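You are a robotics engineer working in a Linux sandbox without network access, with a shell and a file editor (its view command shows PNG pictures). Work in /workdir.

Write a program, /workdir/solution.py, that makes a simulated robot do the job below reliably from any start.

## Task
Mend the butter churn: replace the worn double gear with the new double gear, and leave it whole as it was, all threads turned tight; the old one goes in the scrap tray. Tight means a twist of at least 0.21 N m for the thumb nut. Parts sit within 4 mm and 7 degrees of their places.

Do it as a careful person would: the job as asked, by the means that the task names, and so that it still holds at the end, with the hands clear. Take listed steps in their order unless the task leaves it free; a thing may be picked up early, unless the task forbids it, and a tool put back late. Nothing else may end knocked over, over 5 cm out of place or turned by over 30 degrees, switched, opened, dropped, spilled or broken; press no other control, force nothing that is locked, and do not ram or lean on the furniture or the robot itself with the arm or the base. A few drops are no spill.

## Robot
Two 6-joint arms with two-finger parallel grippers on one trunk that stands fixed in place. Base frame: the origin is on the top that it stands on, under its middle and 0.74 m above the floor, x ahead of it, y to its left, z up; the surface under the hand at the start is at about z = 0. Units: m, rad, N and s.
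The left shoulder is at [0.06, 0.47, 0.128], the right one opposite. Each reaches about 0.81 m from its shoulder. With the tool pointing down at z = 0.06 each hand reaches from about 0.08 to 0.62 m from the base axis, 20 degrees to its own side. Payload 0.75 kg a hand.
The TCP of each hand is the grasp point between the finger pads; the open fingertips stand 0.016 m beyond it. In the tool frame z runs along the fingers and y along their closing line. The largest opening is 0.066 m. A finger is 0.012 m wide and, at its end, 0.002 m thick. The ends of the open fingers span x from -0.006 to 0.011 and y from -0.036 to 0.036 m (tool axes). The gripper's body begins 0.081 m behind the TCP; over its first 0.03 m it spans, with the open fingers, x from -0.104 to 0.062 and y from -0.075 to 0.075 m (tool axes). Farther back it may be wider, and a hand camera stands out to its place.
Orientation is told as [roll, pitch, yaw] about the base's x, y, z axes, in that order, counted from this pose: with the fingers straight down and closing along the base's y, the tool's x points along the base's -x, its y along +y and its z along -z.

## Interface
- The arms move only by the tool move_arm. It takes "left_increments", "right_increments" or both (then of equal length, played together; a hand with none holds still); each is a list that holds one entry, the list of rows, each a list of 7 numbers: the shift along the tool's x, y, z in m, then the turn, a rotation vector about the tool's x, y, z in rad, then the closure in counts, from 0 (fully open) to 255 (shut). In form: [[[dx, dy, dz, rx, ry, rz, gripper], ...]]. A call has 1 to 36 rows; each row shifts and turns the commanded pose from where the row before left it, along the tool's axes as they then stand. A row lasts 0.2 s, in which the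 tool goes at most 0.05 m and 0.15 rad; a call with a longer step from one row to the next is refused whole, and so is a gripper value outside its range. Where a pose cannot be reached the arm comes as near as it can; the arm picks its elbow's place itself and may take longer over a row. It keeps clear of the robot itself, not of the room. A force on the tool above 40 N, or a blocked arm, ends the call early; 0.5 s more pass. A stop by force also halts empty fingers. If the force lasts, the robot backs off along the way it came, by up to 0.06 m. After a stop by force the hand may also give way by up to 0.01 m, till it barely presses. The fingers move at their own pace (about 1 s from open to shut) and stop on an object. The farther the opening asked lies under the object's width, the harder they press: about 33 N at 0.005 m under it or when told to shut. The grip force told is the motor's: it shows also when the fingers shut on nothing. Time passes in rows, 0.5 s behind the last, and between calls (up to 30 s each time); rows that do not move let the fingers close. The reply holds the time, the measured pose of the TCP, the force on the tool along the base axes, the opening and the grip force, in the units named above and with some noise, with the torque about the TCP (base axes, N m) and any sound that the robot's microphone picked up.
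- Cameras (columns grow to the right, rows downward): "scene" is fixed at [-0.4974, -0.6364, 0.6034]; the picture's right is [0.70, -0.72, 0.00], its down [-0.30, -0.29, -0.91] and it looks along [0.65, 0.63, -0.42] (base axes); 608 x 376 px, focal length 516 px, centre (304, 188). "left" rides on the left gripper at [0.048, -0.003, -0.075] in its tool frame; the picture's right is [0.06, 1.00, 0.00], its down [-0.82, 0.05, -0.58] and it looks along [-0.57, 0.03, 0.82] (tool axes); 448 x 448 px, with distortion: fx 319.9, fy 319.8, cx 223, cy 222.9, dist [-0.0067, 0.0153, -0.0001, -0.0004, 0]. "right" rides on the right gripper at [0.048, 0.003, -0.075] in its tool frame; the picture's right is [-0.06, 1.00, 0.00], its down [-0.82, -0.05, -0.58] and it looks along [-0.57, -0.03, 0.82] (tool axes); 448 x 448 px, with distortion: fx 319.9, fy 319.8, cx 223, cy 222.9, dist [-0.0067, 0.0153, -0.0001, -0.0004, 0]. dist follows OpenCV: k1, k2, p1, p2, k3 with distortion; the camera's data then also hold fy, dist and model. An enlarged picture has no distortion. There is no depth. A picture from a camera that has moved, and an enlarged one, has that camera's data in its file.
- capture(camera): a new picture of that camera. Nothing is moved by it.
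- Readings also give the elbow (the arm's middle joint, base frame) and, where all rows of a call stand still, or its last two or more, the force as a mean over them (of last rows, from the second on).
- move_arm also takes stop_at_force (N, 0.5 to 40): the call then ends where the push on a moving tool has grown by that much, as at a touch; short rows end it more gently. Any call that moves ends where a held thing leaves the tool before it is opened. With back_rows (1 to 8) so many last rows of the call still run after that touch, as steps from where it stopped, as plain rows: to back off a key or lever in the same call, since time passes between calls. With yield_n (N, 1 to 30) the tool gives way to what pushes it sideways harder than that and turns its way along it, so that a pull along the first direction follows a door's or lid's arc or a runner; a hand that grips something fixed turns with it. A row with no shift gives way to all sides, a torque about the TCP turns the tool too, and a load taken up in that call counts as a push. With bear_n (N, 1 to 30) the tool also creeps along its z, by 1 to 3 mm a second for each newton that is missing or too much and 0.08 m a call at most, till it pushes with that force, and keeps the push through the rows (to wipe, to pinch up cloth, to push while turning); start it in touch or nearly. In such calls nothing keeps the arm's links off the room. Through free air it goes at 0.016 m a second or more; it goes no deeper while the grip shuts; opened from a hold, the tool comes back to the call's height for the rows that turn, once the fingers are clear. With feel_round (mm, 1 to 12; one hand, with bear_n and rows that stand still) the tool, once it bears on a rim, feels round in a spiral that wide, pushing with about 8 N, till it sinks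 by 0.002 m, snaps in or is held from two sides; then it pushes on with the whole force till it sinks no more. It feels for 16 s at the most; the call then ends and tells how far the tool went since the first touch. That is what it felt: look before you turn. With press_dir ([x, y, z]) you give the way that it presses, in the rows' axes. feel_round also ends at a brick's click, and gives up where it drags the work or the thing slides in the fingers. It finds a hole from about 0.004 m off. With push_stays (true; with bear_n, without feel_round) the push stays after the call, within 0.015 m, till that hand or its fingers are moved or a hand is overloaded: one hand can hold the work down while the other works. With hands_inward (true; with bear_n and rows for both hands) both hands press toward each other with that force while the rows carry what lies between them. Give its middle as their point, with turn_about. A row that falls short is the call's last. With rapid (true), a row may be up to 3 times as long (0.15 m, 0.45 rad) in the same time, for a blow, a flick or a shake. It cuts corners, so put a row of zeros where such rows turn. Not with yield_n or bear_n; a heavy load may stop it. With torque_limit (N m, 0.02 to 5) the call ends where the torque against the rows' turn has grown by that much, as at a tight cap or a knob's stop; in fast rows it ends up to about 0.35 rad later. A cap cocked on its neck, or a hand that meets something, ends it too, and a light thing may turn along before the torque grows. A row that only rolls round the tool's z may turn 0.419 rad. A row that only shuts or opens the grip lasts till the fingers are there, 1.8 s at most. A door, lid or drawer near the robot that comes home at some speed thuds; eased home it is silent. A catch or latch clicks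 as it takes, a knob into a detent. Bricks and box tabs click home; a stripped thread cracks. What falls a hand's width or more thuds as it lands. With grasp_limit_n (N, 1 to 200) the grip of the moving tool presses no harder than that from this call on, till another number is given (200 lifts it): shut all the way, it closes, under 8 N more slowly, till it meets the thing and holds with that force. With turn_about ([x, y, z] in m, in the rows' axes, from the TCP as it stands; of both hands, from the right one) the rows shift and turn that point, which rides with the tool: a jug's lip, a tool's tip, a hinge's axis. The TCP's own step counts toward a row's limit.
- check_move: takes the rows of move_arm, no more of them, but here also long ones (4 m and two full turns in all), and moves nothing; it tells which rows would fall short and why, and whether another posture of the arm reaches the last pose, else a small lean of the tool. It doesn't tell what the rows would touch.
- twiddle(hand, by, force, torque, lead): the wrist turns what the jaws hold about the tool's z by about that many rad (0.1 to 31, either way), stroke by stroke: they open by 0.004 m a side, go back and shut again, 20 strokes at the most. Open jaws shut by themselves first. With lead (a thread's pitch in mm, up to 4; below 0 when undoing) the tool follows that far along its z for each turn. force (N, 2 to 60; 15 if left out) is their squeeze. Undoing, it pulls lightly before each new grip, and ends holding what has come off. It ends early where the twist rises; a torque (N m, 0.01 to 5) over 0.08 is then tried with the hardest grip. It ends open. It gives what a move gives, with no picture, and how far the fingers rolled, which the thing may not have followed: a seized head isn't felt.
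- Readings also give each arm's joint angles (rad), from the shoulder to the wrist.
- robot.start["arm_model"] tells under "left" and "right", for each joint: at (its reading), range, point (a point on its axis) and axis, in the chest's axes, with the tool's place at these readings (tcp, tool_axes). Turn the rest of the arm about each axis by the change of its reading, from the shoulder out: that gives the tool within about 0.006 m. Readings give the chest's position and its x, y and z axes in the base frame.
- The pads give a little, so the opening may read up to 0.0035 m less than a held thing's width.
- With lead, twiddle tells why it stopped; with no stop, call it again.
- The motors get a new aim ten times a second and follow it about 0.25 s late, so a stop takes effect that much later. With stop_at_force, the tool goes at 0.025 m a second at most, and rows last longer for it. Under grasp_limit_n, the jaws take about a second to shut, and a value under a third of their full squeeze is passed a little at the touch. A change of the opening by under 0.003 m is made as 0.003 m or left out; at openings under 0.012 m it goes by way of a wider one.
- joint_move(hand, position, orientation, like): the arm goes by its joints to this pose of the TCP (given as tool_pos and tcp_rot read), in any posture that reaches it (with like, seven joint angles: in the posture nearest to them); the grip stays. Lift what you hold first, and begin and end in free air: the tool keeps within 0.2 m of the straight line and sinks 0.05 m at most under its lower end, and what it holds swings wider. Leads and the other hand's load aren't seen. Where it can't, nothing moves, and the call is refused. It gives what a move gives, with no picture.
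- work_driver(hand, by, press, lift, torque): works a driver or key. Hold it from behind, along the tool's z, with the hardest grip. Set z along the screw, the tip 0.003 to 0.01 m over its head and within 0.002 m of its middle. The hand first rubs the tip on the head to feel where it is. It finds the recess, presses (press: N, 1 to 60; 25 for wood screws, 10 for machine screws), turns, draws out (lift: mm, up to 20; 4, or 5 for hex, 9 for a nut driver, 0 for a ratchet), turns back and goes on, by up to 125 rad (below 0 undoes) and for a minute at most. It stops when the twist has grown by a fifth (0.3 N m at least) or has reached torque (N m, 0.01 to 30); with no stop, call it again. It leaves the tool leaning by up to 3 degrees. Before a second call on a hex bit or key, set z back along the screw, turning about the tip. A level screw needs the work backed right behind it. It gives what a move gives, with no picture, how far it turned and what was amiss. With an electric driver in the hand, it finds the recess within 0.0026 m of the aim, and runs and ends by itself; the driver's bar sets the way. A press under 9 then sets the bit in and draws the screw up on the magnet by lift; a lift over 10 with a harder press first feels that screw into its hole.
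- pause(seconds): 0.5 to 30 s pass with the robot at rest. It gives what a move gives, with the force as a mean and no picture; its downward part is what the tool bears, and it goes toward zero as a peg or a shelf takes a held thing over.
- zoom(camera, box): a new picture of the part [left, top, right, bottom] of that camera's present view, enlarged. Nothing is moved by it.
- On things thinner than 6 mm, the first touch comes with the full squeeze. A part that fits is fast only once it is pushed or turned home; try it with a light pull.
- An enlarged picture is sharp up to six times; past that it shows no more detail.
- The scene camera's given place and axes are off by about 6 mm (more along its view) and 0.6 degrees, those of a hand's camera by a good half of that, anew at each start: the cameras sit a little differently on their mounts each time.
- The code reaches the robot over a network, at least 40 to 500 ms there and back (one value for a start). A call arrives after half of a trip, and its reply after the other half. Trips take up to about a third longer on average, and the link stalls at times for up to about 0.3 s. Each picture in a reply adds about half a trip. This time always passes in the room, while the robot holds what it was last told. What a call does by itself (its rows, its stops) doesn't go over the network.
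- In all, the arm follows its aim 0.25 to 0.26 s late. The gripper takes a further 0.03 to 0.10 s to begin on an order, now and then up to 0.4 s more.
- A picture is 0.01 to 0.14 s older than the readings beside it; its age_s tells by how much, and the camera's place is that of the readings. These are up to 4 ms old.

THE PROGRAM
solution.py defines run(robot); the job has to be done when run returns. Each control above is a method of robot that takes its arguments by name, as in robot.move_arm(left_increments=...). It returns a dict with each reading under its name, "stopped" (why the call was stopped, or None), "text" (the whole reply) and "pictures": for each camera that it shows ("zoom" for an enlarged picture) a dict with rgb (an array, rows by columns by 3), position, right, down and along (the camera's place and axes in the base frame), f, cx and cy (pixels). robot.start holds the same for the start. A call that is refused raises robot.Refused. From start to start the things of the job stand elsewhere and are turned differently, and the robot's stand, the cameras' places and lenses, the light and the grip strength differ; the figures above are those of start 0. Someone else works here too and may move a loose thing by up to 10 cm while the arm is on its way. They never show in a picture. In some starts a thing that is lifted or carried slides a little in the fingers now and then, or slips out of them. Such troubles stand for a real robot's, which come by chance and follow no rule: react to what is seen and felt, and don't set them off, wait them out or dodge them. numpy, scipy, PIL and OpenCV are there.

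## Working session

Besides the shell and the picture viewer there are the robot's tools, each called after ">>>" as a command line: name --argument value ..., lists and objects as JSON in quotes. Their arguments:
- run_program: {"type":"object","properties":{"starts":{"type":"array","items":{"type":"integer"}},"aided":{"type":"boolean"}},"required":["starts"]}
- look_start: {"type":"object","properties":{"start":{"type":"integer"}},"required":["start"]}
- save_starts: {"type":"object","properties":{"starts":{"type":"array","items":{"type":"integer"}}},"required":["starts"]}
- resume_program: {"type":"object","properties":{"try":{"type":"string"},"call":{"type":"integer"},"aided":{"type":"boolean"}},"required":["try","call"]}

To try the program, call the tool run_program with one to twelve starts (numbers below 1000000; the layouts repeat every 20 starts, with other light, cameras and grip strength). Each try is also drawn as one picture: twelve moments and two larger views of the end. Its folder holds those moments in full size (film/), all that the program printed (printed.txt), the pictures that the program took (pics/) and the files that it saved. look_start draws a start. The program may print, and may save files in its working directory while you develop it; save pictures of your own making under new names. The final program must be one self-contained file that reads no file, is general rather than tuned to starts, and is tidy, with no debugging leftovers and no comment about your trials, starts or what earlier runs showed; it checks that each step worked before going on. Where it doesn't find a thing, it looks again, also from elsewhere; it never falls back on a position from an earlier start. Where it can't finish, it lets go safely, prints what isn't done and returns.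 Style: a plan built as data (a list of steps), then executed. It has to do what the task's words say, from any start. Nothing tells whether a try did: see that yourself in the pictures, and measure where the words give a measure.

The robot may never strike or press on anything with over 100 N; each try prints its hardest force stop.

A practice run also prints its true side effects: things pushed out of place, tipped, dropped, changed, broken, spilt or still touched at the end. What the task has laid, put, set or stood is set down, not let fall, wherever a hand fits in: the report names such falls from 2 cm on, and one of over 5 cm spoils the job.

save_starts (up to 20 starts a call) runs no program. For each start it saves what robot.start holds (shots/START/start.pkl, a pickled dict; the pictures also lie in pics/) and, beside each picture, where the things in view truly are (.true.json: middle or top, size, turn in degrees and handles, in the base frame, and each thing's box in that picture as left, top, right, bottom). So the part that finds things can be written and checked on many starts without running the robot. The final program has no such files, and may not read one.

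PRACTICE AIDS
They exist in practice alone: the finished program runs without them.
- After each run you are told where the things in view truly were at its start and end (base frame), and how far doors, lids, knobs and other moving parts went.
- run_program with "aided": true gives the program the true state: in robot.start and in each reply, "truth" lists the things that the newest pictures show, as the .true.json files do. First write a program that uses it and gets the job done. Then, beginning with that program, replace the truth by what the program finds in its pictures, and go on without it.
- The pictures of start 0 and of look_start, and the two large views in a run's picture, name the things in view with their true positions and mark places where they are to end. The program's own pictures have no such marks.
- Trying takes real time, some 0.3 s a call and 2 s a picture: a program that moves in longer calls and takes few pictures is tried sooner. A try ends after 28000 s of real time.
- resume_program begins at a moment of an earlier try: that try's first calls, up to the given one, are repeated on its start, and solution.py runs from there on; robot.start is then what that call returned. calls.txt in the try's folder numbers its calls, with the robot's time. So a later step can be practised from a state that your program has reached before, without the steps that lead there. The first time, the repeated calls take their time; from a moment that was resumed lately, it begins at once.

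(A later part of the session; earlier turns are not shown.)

View /workdir/pics/a.png

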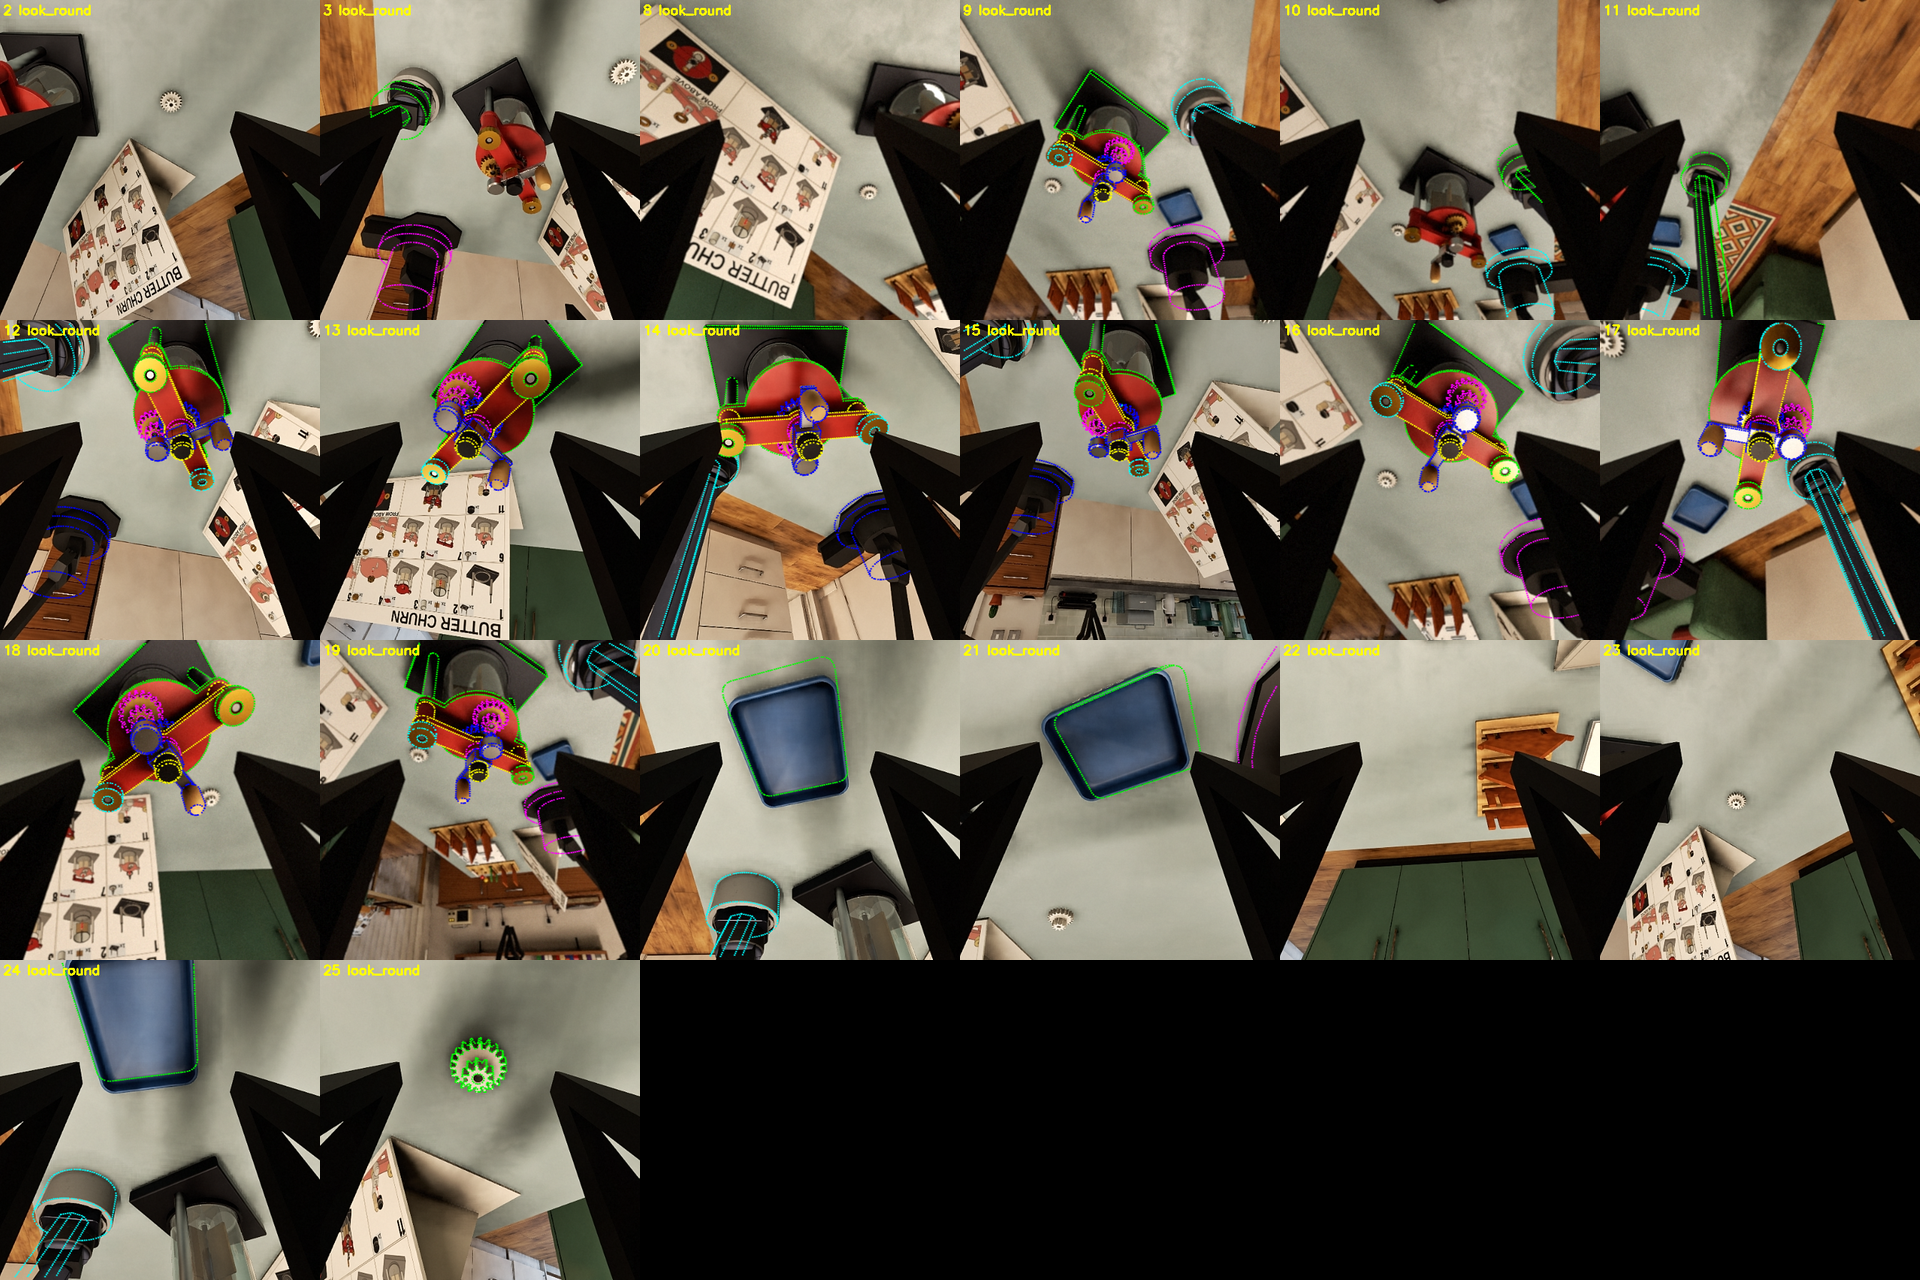

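```bash
cd /workdir; wc -l src/* dev/*.py; cat src/a_geometry.py src/b_things.py
```

```text
   218 src/a_geometry.py
   116 src/b_things.py
   244 src/c_vision.py
   312 src/d_arms.py
    85 src/e_room.py
   207 src/f_senses.py
   330 src/g_job.py
    42 src/h_plan.py
   106 dev/dev.py
    16 dev/e1.py
    31 dev/e10.py
    13 dev/e11.py
    21 dev/e2.py
    20 dev/e3.py
    26 dev/e4.py
    21 dev/e5.py
    26 dev/e6.py
    30 dev/e7.py
    88 dev/e8.py
    18 dev/e9.py
    17 dev/f1.py
    22 dev/f2.py
    17 dev/f3.py
    29 dev/kin.py
    13 dev/lay.py
    14 dev/lib.py
    55 dev/lib0.py
    99 dev/lib1.py
    11 dev/m1.py
    10 dev/m2.py
    15 dev/mont.py
    29 dev/o1.py
     1 dev/p1.py
    20 dev/r1.py
     6 dev/r2.py
    58 dev/sf.py
    53 dev/shapefit.py
     1 dev/st17.py
    28 dev/t1.py
    33 dev/t2.py
    28 dev/t3.py
    19 dev/t4.py
    17 dev/t5.py
    35 dev/t6.py
    33 dev/t7.py
    14 dev/t8.py
     6 dev/t9.py
    30 dev/v.py
   206 dev/vis.py
  2889 total
from copy import copy
from dataclasses import dataclass
from functools import cached_property
from itertools import chain, product

import cv2
import numpy as np
from scipy import ndimage
from scipy.spatial import ConvexHull, cKDTree
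from scipy.spatial.transform import Rotation

MM = 1e-3
DEG = np.pi / 180
UP = np.array([0., 0., 1.])
FINGERS_DOWN = np.diag([-1., 1., -1.])


class Failed(Exception):
    """A step did not work and cannot be put right where it went wrong."""


# ---------------------------------------------------------------- poses (4 x 4 matrices)

def pose(p=(0, 0, 0), R=None):
    T = np.eye(4)
    T[:3, 3] = p
    if R is not None:
        T[:3, :3] = R
    return T


def spin(v):
    return cv2.Rodrigues(np.array(v, float))[0]


def rotvec(R):
    return Rotation.from_matrix(R).as_rotvec()


def yawed(angle):
    return pose(R=spin(angle * UP))


def raised(T, height):
    return pose(height * UP) @ T


def inv(T):
    return pose(-T[:3, :3].T @ T[:3, 3], T[:3, :3].T)


def apply(T, P):
    return np.asarray(P) @ T[:3, :3].T + T[:3, 3]


def yaw_of(T):
    return np.arctan2(T[1, 0] - T[0, 1], T[0, 0] + T[1, 1])


def bearing(v):
    return np.arctan2(v[1], v[0])


def tilt_of(T):
    return np.arccos(np.clip(T[2, 2], -1, 1))


def levelled(T, z=0.):
    return pose([T[0, 3], T[1, 3], z]) @ yawed(yaw_of(T))


def righted(T, pivot):
    """The pose without its tilt, turned about a point of its own."""
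    return pose(apply(T, pivot)) @ yawed(yaw_of(T)) @ pose(-pivot)


def wrapped(angle, period=2 * np.pi):
    return (angle + period / 2) % period - period / 2


def gap(A, B, point=(0, 0, 0)):
    """The shift of a point and the turn that lead from pose B to pose A."""
    return np.r_[apply(A, point) - apply(B, point), rotvec(A[:3, :3] @ B[:3, :3].T)]


def nudged(T, d, pivot):
    return pose(pivot + d[:3], spin(d[3:])) @ pose(-pivot) @ T


def length(v):
    return np.linalg.norm(v, axis=-1)


def unit(v):
    return v / (length(v)[..., None] + 1e-12)


# ---------------------------------------------------------------- shapes (given in mm)

class Solid:
    """A convex body. One that is not drawn only hides what lies behind it."""

    def __init__(self, corners, drawn=True):
        self.corners = np.asarray(corners, float) * MM
        hull = ConvexHull(self.corners)
        self.planes = np.unique(hull.equations.round(7), axis=0)
        self.middle = (self.corners.max(0) + self.corners.min(0)) / 2
        self.radius = length(self.corners - self.middle).max()
        normals = hull.equations[:, :3]
        self.edges = [(*self.corners[np.delete(hull.simplices[i], k)], normals[i], normals[j])
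                      for i, near in enumerate(hull.neighbors) for k, j in enumerate(near)
                      if drawn and j > i and normals[i] @ normals[j] < 0.9999]

    def holds(self, P):
        return (P @ self.planes[:, :3].T + self.planes[:, 3]).max(1) < 0

    def blocks(self, eye, rays):
        """Which of the sight lines from eye to eye + rays run through the solid."""
        rate = rays @ self.planes[:, :3].T
        rate[np.abs(rate) < 1e-12] = 1e-12
        t = -(self.planes[:, :3] @ eye + self.planes[:, 3]) / rate
        return np.where(rate > 0, t, 1).min(1, initial=1) > np.where(rate < 0, t, 0).max(1, initial=0)


def turned(rings, x=0, y=0, sides=32, drawn=True):
    a = np.arange(sides) * 2 * np.pi / sides
    return Solid(np.vstack([np.c_[x + r * np.cos(a), y + r * np.sin(a), np.full(sides, z)] for r, z in rings]), drawn)


def disc(r, z0, z1, x=0, y=0, **how):
    return turned([(r, z0), (r, z1)], x, y, **how)


def prism(outline, z0, z1, drawn=True):
    return Solid([(x, y, z) for x, y in outline for z in (z0, z1)], drawn)


def block(x0, x1, y0, y1, z0, z1, drawn=True):
    return prism([(x0, y0), (x1, y0), (x1, y1), (x0, y1)], z0, z1, drawn)


def toothed(count, flank, z0, z1, phase=0.):
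    """A gear wheel; flank lists (radius, half width) of a tooth from its root to its tip."""
    tooth = np.array([(r, side * half) for r, half in [(flank[0][0] - 1, flank[0][1]), *flank] for side in (-1, 1)])
    teeth = [prism(tooth @ spin((phase + 2 * np.pi * k / count) * UP)[:2, :2].T, z0, z1) for k in range(count)]
    return [disc(flank[0][0], z0, z1), *teeth]


class Shape:
    """A union of solids, with sample points along the edges that a camera may see of it.

    Rims (radius, z, x, y) are circles on faces that look up, such as the mouths of holes.
    The skin is a set of points just inside the borders of those faces, where its tint shows,
    and the dots are a thin choice of edge points for telling distances.
    """

    def __init__(self, solids, tint=None, rims=(), keep=None, outline_only=False):
        self.solids, self.tint = solids, tint
        self.middles = np.array([s.middle for s in solids])
        self.radii = np.array([s.radius for s in solids])
        self.corners = np.vstack([s.corners for s in solids])
        self.middle = (self.corners.max(0) + self.corners.min(0)) / 2
        self.top = self.corners[:, 2].max()
        rows = np.vstack([self._exposed_edges(), *(self._rim(*rim) for rim in rims)])
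        if keep:
            rows = rows[keep(rows[:, :3] / MM)]
        self.points, self.tangents, self.normals, self.other_normals = np.split(rows[:, :12], 4, axis=1)
        self.lengths = rows[:, 12]
        self.sharp = ((self.normals * self.other_normals).sum(1) < 0.8) & (not outline_only)
        outward = unit((self.normals + self.other_normals) * [1, 1, 0])
        on_top = (np.maximum(self.normals, self.other_normals)[:, 2] > .95) & outward.any(1)
        self.skin = (self.points - 1.5 * MM * outward + .2 * MM * UP)[on_top][::8]
        dots = np.vstack([self.corners, self.points])
        self.dots = dots[np.unique((dots / (7 * MM)).round(), axis=0, return_index=True)[1]]

    def _exposed_edges(self):
        rows = []
        for k, solid in enumerate(self.solids):
            for a, b, n1, n2 in solid.edges:
                n = max(1, round(length(b - a) / (0.5 * MM)))
                points = a + (b - a) * ((np.arange(n) + .5) / n)[:, None]
                rows.append(np.c_[points, np.tile(np.r_[unit(b - a), n1, n2, length(b - a) / n, k], (n, 1))])
        rows = np.vstack(rows)

        def in_another(P):
            inside = np.zeros(len(P), bool)
            for k, solid in enumerate(self.solids):
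                near = (length(P - solid.middle) < solid.radius) & (rows[:, 13] != k)
                inside[near] |= solid.holds(P[near])
            return inside

        P, e = rows[:, :3], 0.1 * MM
        covered, flush = True, False
        for n, m in ((rows[:, 6:9], rows[:, 9:12]), (rows[:, 9:12], rows[:, 6:9])):
            inward = unit(n * (n * m).sum(1)[:, None] - m)
            covered &= in_another(P + e * (inward + n))
            flush |= in_another(P - e * (inward + n)) & ~in_another(P - e * (inward - n))
        return rows[~(covered | flush), :13]

    @staticmethod
    def _rim(r, z, x=0, y=0):
        a = np.linspace(0, 2 * np.pi, int(12 * r) + 6, endpoint=False)
        c, s, o = np.cos(a), np.sin(a), np.zeros(len(a))
        return np.c_[(x + r * c) * MM, (y + r * s) * MM, o + z * MM, -s, c, o, o, o, o + 1, o, o, o, o + r * MM * a[1]]

    def hides(self, eye, P):
        rays = P - eye
        far = length(rays)
        offsets = self.middles - eye
        along = np.clip(unit(rays) @ offsets.T, 0, far[:, None])
        near = (offsets ** 2).sum(1) - 2 * along * (unit(rays) @ offsets.T) + along ** 2 < self.radii ** 2
        hidden = np.zeros(len(P), bool)
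        for k in np.flatnonzero(near.any(0)):
            test = near[:, k] & ~hidden
            hidden[test] = self.solids[k].blocks(eye, rays[test])
        return hidden


# ---------------------------------------------------------------- the things of the job

def finger(side):
    """One finger in the tool's frame, with the gripper shut."""
    levels = [(16, -2.45, 7.65, -.1, 1.5), (-7.5, -10.6, 12.35, 2.36, 11.7), (-44.5, -24.9, 18.4, 6.4, 30.5)]
    rings = [[(x, side * y, z) for x in (x0, x1) for y in (y0, y1)] for z, x0, x1, y0, y1 in levels]
    solids = [Solid(rings[0] + rings[1]), Solid(rings[1] + rings[2]),
              block(-30, 24, side * 6.6, side * 45, -66, -41, drawn=False)]
    return Shape(solids, keep=lambda P: (np.abs(P[:, 2] + 7.5) > .01) & (P[:, 2] > -38), outline_only=True)


FINGERS = {side: finger(side) for side in (-1, 1)}
FINGER_TIP = 16 * MM      # beyond the tool's centre point
FINGER_MIDDLE = 2.5 * MM  # beside the axis that the tool rolls about
GRIPPER = Shape([block(-104, 62, -75, 75, -130, -81), block(30, 70, -25, 25, -100, -62)])
TRUNK = Shape([disc(50, 0, 45), Solid([(x + 20 * np.cos(a), 20 * np.sin(a), z) for x, z in ((0, 45), (-180, 650))
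                                       for a in np.arange(8) * np.pi / 4])])
ARM_BASE = Shape([disc(110, 0, 30), disc(70, 30, 150)])

POST, PIN = 72, -32.5     # the posts stand on the churn's x axis, the double gear's pin on its y axis


def peg(r, z0, z1, chamfer, x=0, y=0):
    return turned([(r, z0), (r, z1 - chamfer), (r - chamfer, z1)], x, y, sides=24)


def double_gear(tint):
    return Shape([*toothed(20, [(17.6, 1.43), (20, 1.17), (21.73, .55)], 0, 9, 9 * DEG), disc(7.6, 9, 11.6),
                  *toothed(10, [(7.65, 1.42), (10, 1.17), (11.73, .53)], 11.6, 21.7)], tint, rims=[(4.4, 21.7)])


FRAME = Shape([block(-96, 96, -67, 67, 0, 22), disc(50, 22, 134, drawn=False),
               *(solid for x in (-POST, POST) for solid in (disc(7.2, 22, 134.5, x), peg(4, 142, 191.2, 1, x)))])
PLATE = Shape([disc(55.95, 134.5, 142), block(-POST, POST, -12.95, 12.95, 134.5, 142),
               *(disc(12.9, 134.5, 142, x) for x in (-POST, POST)), peg(3, 142, 162, .8, y=PIN)], 'red')
SMALL_GEAR = Shape([*toothed(12, [(9.57, 1.4), (12, 1.17), (13.7, .53)], 0, 9.1),
                    disc(7.5, 9.1, 12, drawn=False), peg(3, 12, 20, .8)], 'brass')
CRANK_GEAR = Shape([*toothed(22, [(19.58, 1.44), (22, 1.19), (23.72, .54)], 0, 9, 8.18 * DEG), peg(9, 9, 32.5, 1),
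                    block(-4.9, 4.9, -4.9, 4.9, 32.5, 48.2), peg(3, 48.2, 57, .8)])
BRIDGE = Shape([disc(17.9, 28.3, 36), block(-POST, POST, -12.85, 12.85, 28.3, 36),
                *(solid for x in (-POST, POST) for solid in (disc(12.75, 28.3, 36, x), disc(10.15, 0, 28.3, x)))],
               'red', rims=[(10.3, 36), (5.2, 36, -POST), (5.2, 36, POST)])
NUT = Shape([disc(9, 0, 5), disc(14.77, 5, 15)], 'brass', rims=[(5.25, 15)])
COLLAR = Shape([disc(15, 0, 8.9)], 'brass', rims=[(10.33, 8.9)])
CRANK = Shape([block(-11.35, 11.35, -11.35, 11.35, 0, 16), block(-5.7, 5.7, -20, 47.8, 5.5, 9.8),
               turned([(10.6, 0), (12.6, 2), (12.6, 14), (10.6, 16)], y=-28),
               turned([(6, 9.8), (9.05, 15), (9.05, 37), (6, 42.2)], y=40)])
CAP = Shape([turned([(11, 0), (11, 13), (9.05, 15)])])
TRAY = Shape([Solid([(x + r * np.cos(a), y + r * np.sin(a), z) for x in (-45, 45) for y in (-35, 35)
                     for r, z in ((8, 0), (10, 22)) for a in np.arange(16) * np.pi / 8])], 'blue')



@dataclass(eq=False)
class Thing:
    """Something whose shape is known. It looks the same after a turn by its period, or after any turn if that is 0.

    It is on another thing, in a hand or, where on is None, on the table; place is its pose there, if known.
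    """
    name: str
    shape: Shape
    period: float = 360 * DEG
    on: object = None
    place: np.ndarray = None

    @property
    def T(self):
        return self.place if self.on is None else self.on.T @ self.place

    @property
    def item(self):
        return self.shape, self.T

    def put(self, T, on):
        self.on, self.place = on, T if on is None else inv(on.T) @ T


class Part(Thing):
    """A part that is handled; its figures are given in mm and degrees.

    seat: where its foot belongs in the churn.  tips: how high over its foot the fingertips take it.
    width: the opening that is read then.  free, snug: how high over its seat it is clear of the churn,
    and from where on it fits closely.  yaws: the ways to take it.  play: how far it is turned to and fro
    where it sticks.  follows, ratio: the thing whose turn it has to match, and by how much.
    """

    def __init__(self, name, shape, period, seat, tips, width, free, snug, yaws, play=0, follows=None, ratio=0):
        super().__init__(name, shape, period * DEG)
        self.seat, self.tips, self.width = pose(np.array(seat) * MM), tips * MM, width * MM
        self.free, self.snug, self.play, self.follows, self.ratio = free * MM, snug * MM, play * DEG, follows, ratio
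        beside = FINGER_MIDDLE * (.4 if shape is NUT else 1)
        self.grips = [yawed(yaw * DEG) @ pose((self.tips + FINGER_TIP) * UP, FINGERS_DOWN) @ pose([-beside, 0, 0])
                      for yaw in yaws]
        self.opening = self.width + 14 * MM


def things_of_the_job():
    """All things by name, with the churn whole and nothing found yet."""
    any_way, by_teeth = range(0, 360, 30), range(0, 360, 36)
    gear = (36, (0, PIN, 142), 14, 22.2, 27, 20, by_teeth, 10, 'small gear', -12 / 20)
    churn = Thing('churn', FRAME)
    fitted = [
        Thing('plate', PLATE, place=pose()),
        Thing('small gear', SMALL_GEAR, 30 * DEG, place=pose(142 * MM * UP)),
        Part('worn gear', double_gear('brass'), *gear),
        Part('crank gear', CRANK_GEAR, 180, (0, 0, 154), 18, 16.9, 17, 10, any_way, 9, 'new gear', -10 / 22),
        Part('bridge', BRIDGE, 180, (0, 0, 142), 26, 35.3, 56, 49.5, (0, 180), 1),
        Part('first nut', NUT, 0, (-POST, 0, 178), 6.5, 28.6, 20, 13.5, any_way),
        Part('second nut', NUT, 0, (POST, 0, 178), 6.5, 28.6, 20, 13.5, any_way),
        Part('collar', COLLAR, 0, (0, 0, 178), 2.5, 28.9, 39, 9, any_way),
        Part('crank', CRANK, 360, (0, 0, 187), 3, 22.4, 30, 15.5, (90, 270), 5, 'crank gear', 1),
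        Part('cap', CAP, 0, (0, 0, 203), 4, 21.1, 15, 8, (60, 90, 120, 240, 270, 300))]
    for thing in fitted:
        thing.on, thing.place = churn, getattr(thing, 'seat', thing.place)
    loose = [Part('new gear', double_gear(None), *gear), Thing('scrap tray', TRAY, 180 * DEG)]
    return {thing.name: thing for thing in (churn, *fitted, *loose)}
```

```bash
cd /workdir; cat src/c_vision.py
```

```text
# ---------------------------------------------------------------- pictures

TINTS = dict(red=(4, 16, .4), brass=(40, 16, .5), blue=(215, 30, .3))  # hue, its spread, least saturation


class View:
    """A picture with its camera, whose pose T has x to the right, y down and z along the view."""

    def __init__(self, picture):
        self.rgb = picture['rgb']
        self.size = np.array(self.rgb.shape[1::-1])
        axes = np.array([picture['right'], picture['down'], picture['along']], float).T
        self.T = pose(picture['position'], Rotation.from_matrix(axes).as_matrix())
        self.focal = np.array([picture['f'], picture.get('fy', picture['f'])], float)
        self.centre = np.array([picture['cx'], picture['cy']], float) - .5
        self.lens = np.array(picture.get('dist', np.zeros(5)), float)
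        self.tone = np.sqrt(self.blurred(0.7) + 8)
        self.balance = np.ones(3, np.float32)

    def blurred(self, sigma):
        return cv2.GaussianBlur(self.rgb.astype(np.float32), (0, 0), sigma)

    @property
    def eye(self):
        return self.T[:3, 3]

    def project(self, P):
        """Pixels of world points; those behind the camera land far outside the picture."""
        local = apply(inv(self.T), np.atleast_2d(P))
        xy = local[:, :2] / np.maximum(local[:, 2:], 1e-3)
        xy[local[:, 2] < 0.02] = 9
        r2 = np.minimum((xy ** 2).sum(1, keepdims=True), 1.5)
        k1, k2, p1, p2, k3 = self.lens
        bent = xy * (1 + r2 * (k1 + r2 * (k2 + r2 * k3)) + 2 * xy @ [[p2], [p1]]) + r2 * [p2, p1]
        return bent * self.focal + self.centre

    def shows(self, pixels, margin=0):
        return ((pixels >= margin) & (pixels <= self.size - 1 - margin)).all(1)

    def at_height(self, pixels, z):
        """Where the sight lines through these pixels come down to height z."""
        K = np.array([[self.focal[0], 0, self.centre[0]], [0, self.focal[1], self.centre[1]], [0, 0, 1]])
        xy = cv2.undistortPoints(np.asarray(pixels, float).reshape(-1, 1, 2), K, self.lens).reshape(-1, 2)
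        rays = np.c_[xy, np.ones(len(xy))] @ self.T[:3, :3].T
        return self.eye + rays * ((z - self.eye[2]) / np.minimum(rays[:, 2], -1e-3))[:, None]

    @cached_property
    def tints(self):
        hue, sat, light = cv2.split(cv2.cvtColor(self.blurred(1) * self.balance, cv2.COLOR_RGB2HSV))
        return {name: (np.abs(wrapped(hue - middle, 360)) < spread) & (sat > least) & (light > 30)
                for name, (middle, spread, least) in TINTS.items()}

    @cached_property
    def patches(self):
        """The masks of the large patches of plain colour."""
        light = np.log(self.blurred(1.2) + 12)
        slope = np.hypot(*map(contrast, slopes_of(light)))
        plain = ndimage.binary_opening((slope < .016) & (light.mean(-1) > 4), np.ones((5, 5)))
        labels, _ = ndimage.label(plain)
        return [labels == k for k in np.flatnonzero(np.bincount(labels.flat) > 9000) if k]

    @cached_property
    def bare(self):
        """Where the table shows, with nothing on it."""
        grey = [mask for mask in self.patches if np.ptp(np.log(np.median(self.rgb[mask], 0) * self.balance)) < .15]
        return np.any([np.zeros(self.rgb.shape[:2], bool), *grey], axis=0)

    def cover(self, items, margin):
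        """The part of the picture that items take up, widened by so many pixels."""
        mask = np.zeros(self.rgb.shape[:2], np.uint8)
        for shape, T in items:
            for solid in shape.solids:
                P = apply(T, solid.corners)
                fill(mask, self.project(P[(P - self.eye) @ self.T[:3, 2] > .02]))
        return ndimage.distance_transform_edt(mask == 0) <= margin if mask.any() else mask > 0

    @cached_property
    def ridges(self):
        """For each of eight directions, how much more edge runs across it at a pixel than round about."""
        dx, dy = slopes_of(self.tone)
        slopes = np.array([contrast(dx * np.cos(a) + dy * np.sin(a)) for a in np.arange(8) * np.pi / 8], np.float32)
        maps = sureness(slopes) * (slopes / (slopes.max(0) + 1e-6)) ** 8
        maps = [cv2.dilate(m, np.ones((3, 3))) for m in maps]
        return [cv2.GaussianBlur(m, (0, 0), 1.5) - cv2.GaussianBlur(m, (0, 0), 8) for m in maps]

    def unhidden(self, P, items):
        clear = self.shows(self.project(P), 1)
        for shape, T in items:
            clear[clear] = ~shape.hides(apply(inv(T), self.eye), apply(inv(T), P[clear]))
        return clear

    def skins(self, items, others=()):
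        """For each tinted item, the mask of its tint and the pixels at which that should show."""
        for shape, T in items:
            if shape.tint:
                P = apply(T, shape.skin)
                yield self.tints[shape.tint], self.project(P[self.unhidden(P, [*items, *others])]).round().astype(int)

    def tint_share(self, items, others=()):
        hits = [mask[v, u] for mask, pixels in self.skins(items, others) for u, v in pixels]
        return np.mean(hits) if hits else 1.

    def across(self, P, D):
        """The pixels of edge points and the directions across the edges there."""
        pixels = self.project(P)
        return pixels, unit(self.project(P + 1e-4 * D) - pixels)[:, ::-1] * [-1, 1]

    def edges(self, items, others=(), spacing=3.):
        """Points and tangents of the edges that show of items, which are pairs of shape and pose."""
        points, tangents, lifted = [], [], []
        for shape, T in items:
            sight = apply(inv(T), self.eye) - shape.points
            front = (sight * shape.normals).sum(1) > 0
            i = np.flatnonzero((front != ((sight * shape.other_normals).sum(1) > 0)) | (shape.sharp & front))
            P, D = apply(T, shape.points[i]), shape.tangents[i] @ T[:3, :3].T
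            pixels = self.project(P)
            span = length(self.project(P + D * shape.lengths[i, None]) - pixels) * self.shows(pixels, 4)
            pick = np.diff(np.floor(np.r_[0, np.cumsum(span)] / spacing)) > 0
            i = i[pick]
            outward = unit(shape.normals[i] + shape.other_normals[i])
            points.append(P[pick])
            tangents.append(D[pick])
            lifted.append(apply(T, shape.points[i] + 0.3 * MM * unit(sight[i]) + 0.1 * MM * outward))
        clear = self.unhidden(np.vstack(lifted), [*items, *others])
        return np.vstack(points)[clear], np.vstack(tangents)[clear]

    def steps_across(self, pixels, normals, reach):
        """Where the picture changes most along short lines across the edges, and how sharply."""
        offsets = np.arange(-reach - 1, reach + 1.01, .5)
        tones = 0
        for k in (-1, 0, 1):
            line = (pixels + k * normals[:, ::-1] * [1, -1])[:, None] + offsets[:, None] * normals[:, None]
            tones = tones + cv2.remap(self.tone, line.astype(np.float32), None, cv2.INTER_CUBIC,
                                      borderMode=cv2.BORDER_REPLICATE)
        slope = contrast((tones[:, 2:] - tones[:, :-2]) / 3)
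        before, here, after = slope[:, :-2], slope[:, 1:-1], slope[:, 2:]
        peak = np.where((here > before) & (here >= after) & (here > .12), here, 0)
        place = offsets[2:-2] + np.clip(.25 * (before - after) / np.minimum(before - 2 * here + after, -1e-9), -.5, .5)
        best = np.argsort(-peak, axis=1)[:, :6]
        return np.take_along_axis(place, best, 1), np.take_along_axis(sureness(peak), best, 1)


def fill(mask, corners):
    if len(corners):
        cv2.fillConvexPoly(mask, cv2.convexHull(corners.round().astype(np.int32)), 1)


def slopes_of(image):
    return [cv2.Sobel(image, -1, *order, scale=1 / 8) for order in ((1, 0), (0, 1))]


def contrast(change):
    grey = change.mean(-1, keepdims=True)
    return np.sqrt(grey[..., 0] ** 2 + 4 * ((change - grey) ** 2).mean(-1))


def sureness(slope):
    return slope ** 2 / (slope ** 2 + .35 ** 2)


@dataclass
class Match:
    """A fitted pose, the share and number of edge points that agree, and the weight of the evidence."""
    T: np.ndarray
    score: float = 0.
    count: int = 0
    weight: np.ndarray = None


def match(view, items, guess, others=(), slack=(5 * MM, 2 * DEG), blurs=(4, 2, 1, .7), pivot=None, start=None):
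    """Fits a rigid group (shapes with their poses within it) to the edges in a picture.

    slack says how far the pose may lie from the guess: a shift and a turn, or all six figures.
    """
    T = guess if start is None else start
    pivot = items[0][0].middle if pivot is None else pivot
    prior = np.diag(np.repeat(np.asarray(slack, float), 6 // len(slack)) ** -2.)
    for blur in blurs:
        centre = apply(T, pivot)
        P, D = view.edges([(shape, T @ place) for shape, place in items], others, 3. if blur < 3 else 5.)
        if len(P) < 12:
            return Match(T)
        pixels, normals = view.across(P, D)
        shift = np.stack([((view.project(P + 1e-5 * e) - pixels) * normals).sum(1) * 1e5 for e in np.eye(3)], 1)
        J = np.c_[shift, np.cross(P - centre, shift)]
        place, strength = view.steps_across(pixels, normals, int(3 * blur + 2))
        gone, d = gap(T, guess, pivot), np.zeros(6)
        for _ in range(10):
            miss = place - (J @ d)[:, None]
            w = strength * np.exp(-.5 * (miss / blur) ** 2)
            w /= (w.sum(1, keepdims=True) + .15) * 4 * blur ** 2
            weight = (J.T * w.sum(1)) @ J
            d += np.linalg.solve(weight + prior, J.T @ (w * miss).sum(1) - prior @ (gone + d))
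        T = nudged(T, d, centre)
    agree = ((strength > .15) & (np.abs(miss) < 1)).any(1)
    return Match(T, agree.mean(), int(agree.sum()), weight)


def slid(view, items, guess, others, reach):
    """Slides the group over the table, by up to reach pixels, to where its edges and tints agree best."""
    placed = [(shape, guess @ place) for shape, place in items]
    pixels, normals = view.across(*view.edges(placed, others, 4.))
    if len(pixels) < 12:
        return -1, guess
    ways = np.round(np.arctan2(normals[:, 1], normals[:, 0]) * 8 / np.pi).astype(int) % 8

    def total(image, pixels):
        image = np.pad(image.astype(np.float32), reach)
        return sum(image[v:v + 2 * reach + 1, u:u + 2 * reach + 1] for u, v in pixels)

    merit = sum(total(view.ridges[k], pixels[ways == k].round().astype(int)) for k in range(8)) / (len(pixels) + 20)
    skins = list(view.skins(placed, others))
    merit = merit + sum(total(*skin) for skin in skins) * .3 / (sum(len(p) for _, p in skins) + 5)
    v, u = np.unravel_index(merit.argmax(), merit.shape)
    centre = apply(guess, items[0][0].middle)
    there = view.at_height(view.project(centre) + [u - reach, v - reach], centre[2])[0]
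    return merit.max(), pose(there - centre) @ guess


def search(view, items, guesses, others, reach, slack, tries=3):
    """The best fit near any of several rough guesses."""
    starts = sorted((slid(view, items, guess, others, reach) for guess in guesses), key=lambda s: -s[0])
    fits = [match(view, items, T, others, slack, (3, 2, 2, 1, .7)) for _, T in starts[:tries]]
    for fit in fits:
        fit.score *= view.tint_share([(shape, fit.T @ place) for shape, place in items], others) ** .5
    return max(fits, key=lambda fit: fit.score)


def blobs(view, mask, around, z, area):
    """The patches of a mask that are roughly as large as area, each as a doubt and the spot under its middle.

    The patches are taken to lie at height z. The doubt is least for one of that very size that is ringed by around.
    """
    labels, _ = ndimage.label(ndimage.binary_closing(mask, np.ones((7, 7))))
    found = []
    for patch in (labels == k for k in 1 + np.flatnonzero(np.bincount(labels.flat)[1:] > 60)):
        P = view.at_height(np.argwhere(patch).mean(0)[::-1] + [[0, 0], [1, 0], [0, 1]], z)
        size = patch.sum() * length(np.cross(P[1] - P[0], P[2] - P[0])) / area
        if .2 < size < 6:
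            inner = np.pad(ndimage.binary_fill_holes(patch), 8)
            ring = ndimage.binary_dilation(inner, iterations=8) & ~ndimage.binary_dilation(inner, iterations=4)
            doubt = abs(np.log(size)) + 4 * (1 - np.pad(around, 8)[ring].mean()) + 3 * length(P[0] - view.eye)
            found.append((doubt, P[0] * [1, 1, 0]))
    return found
```

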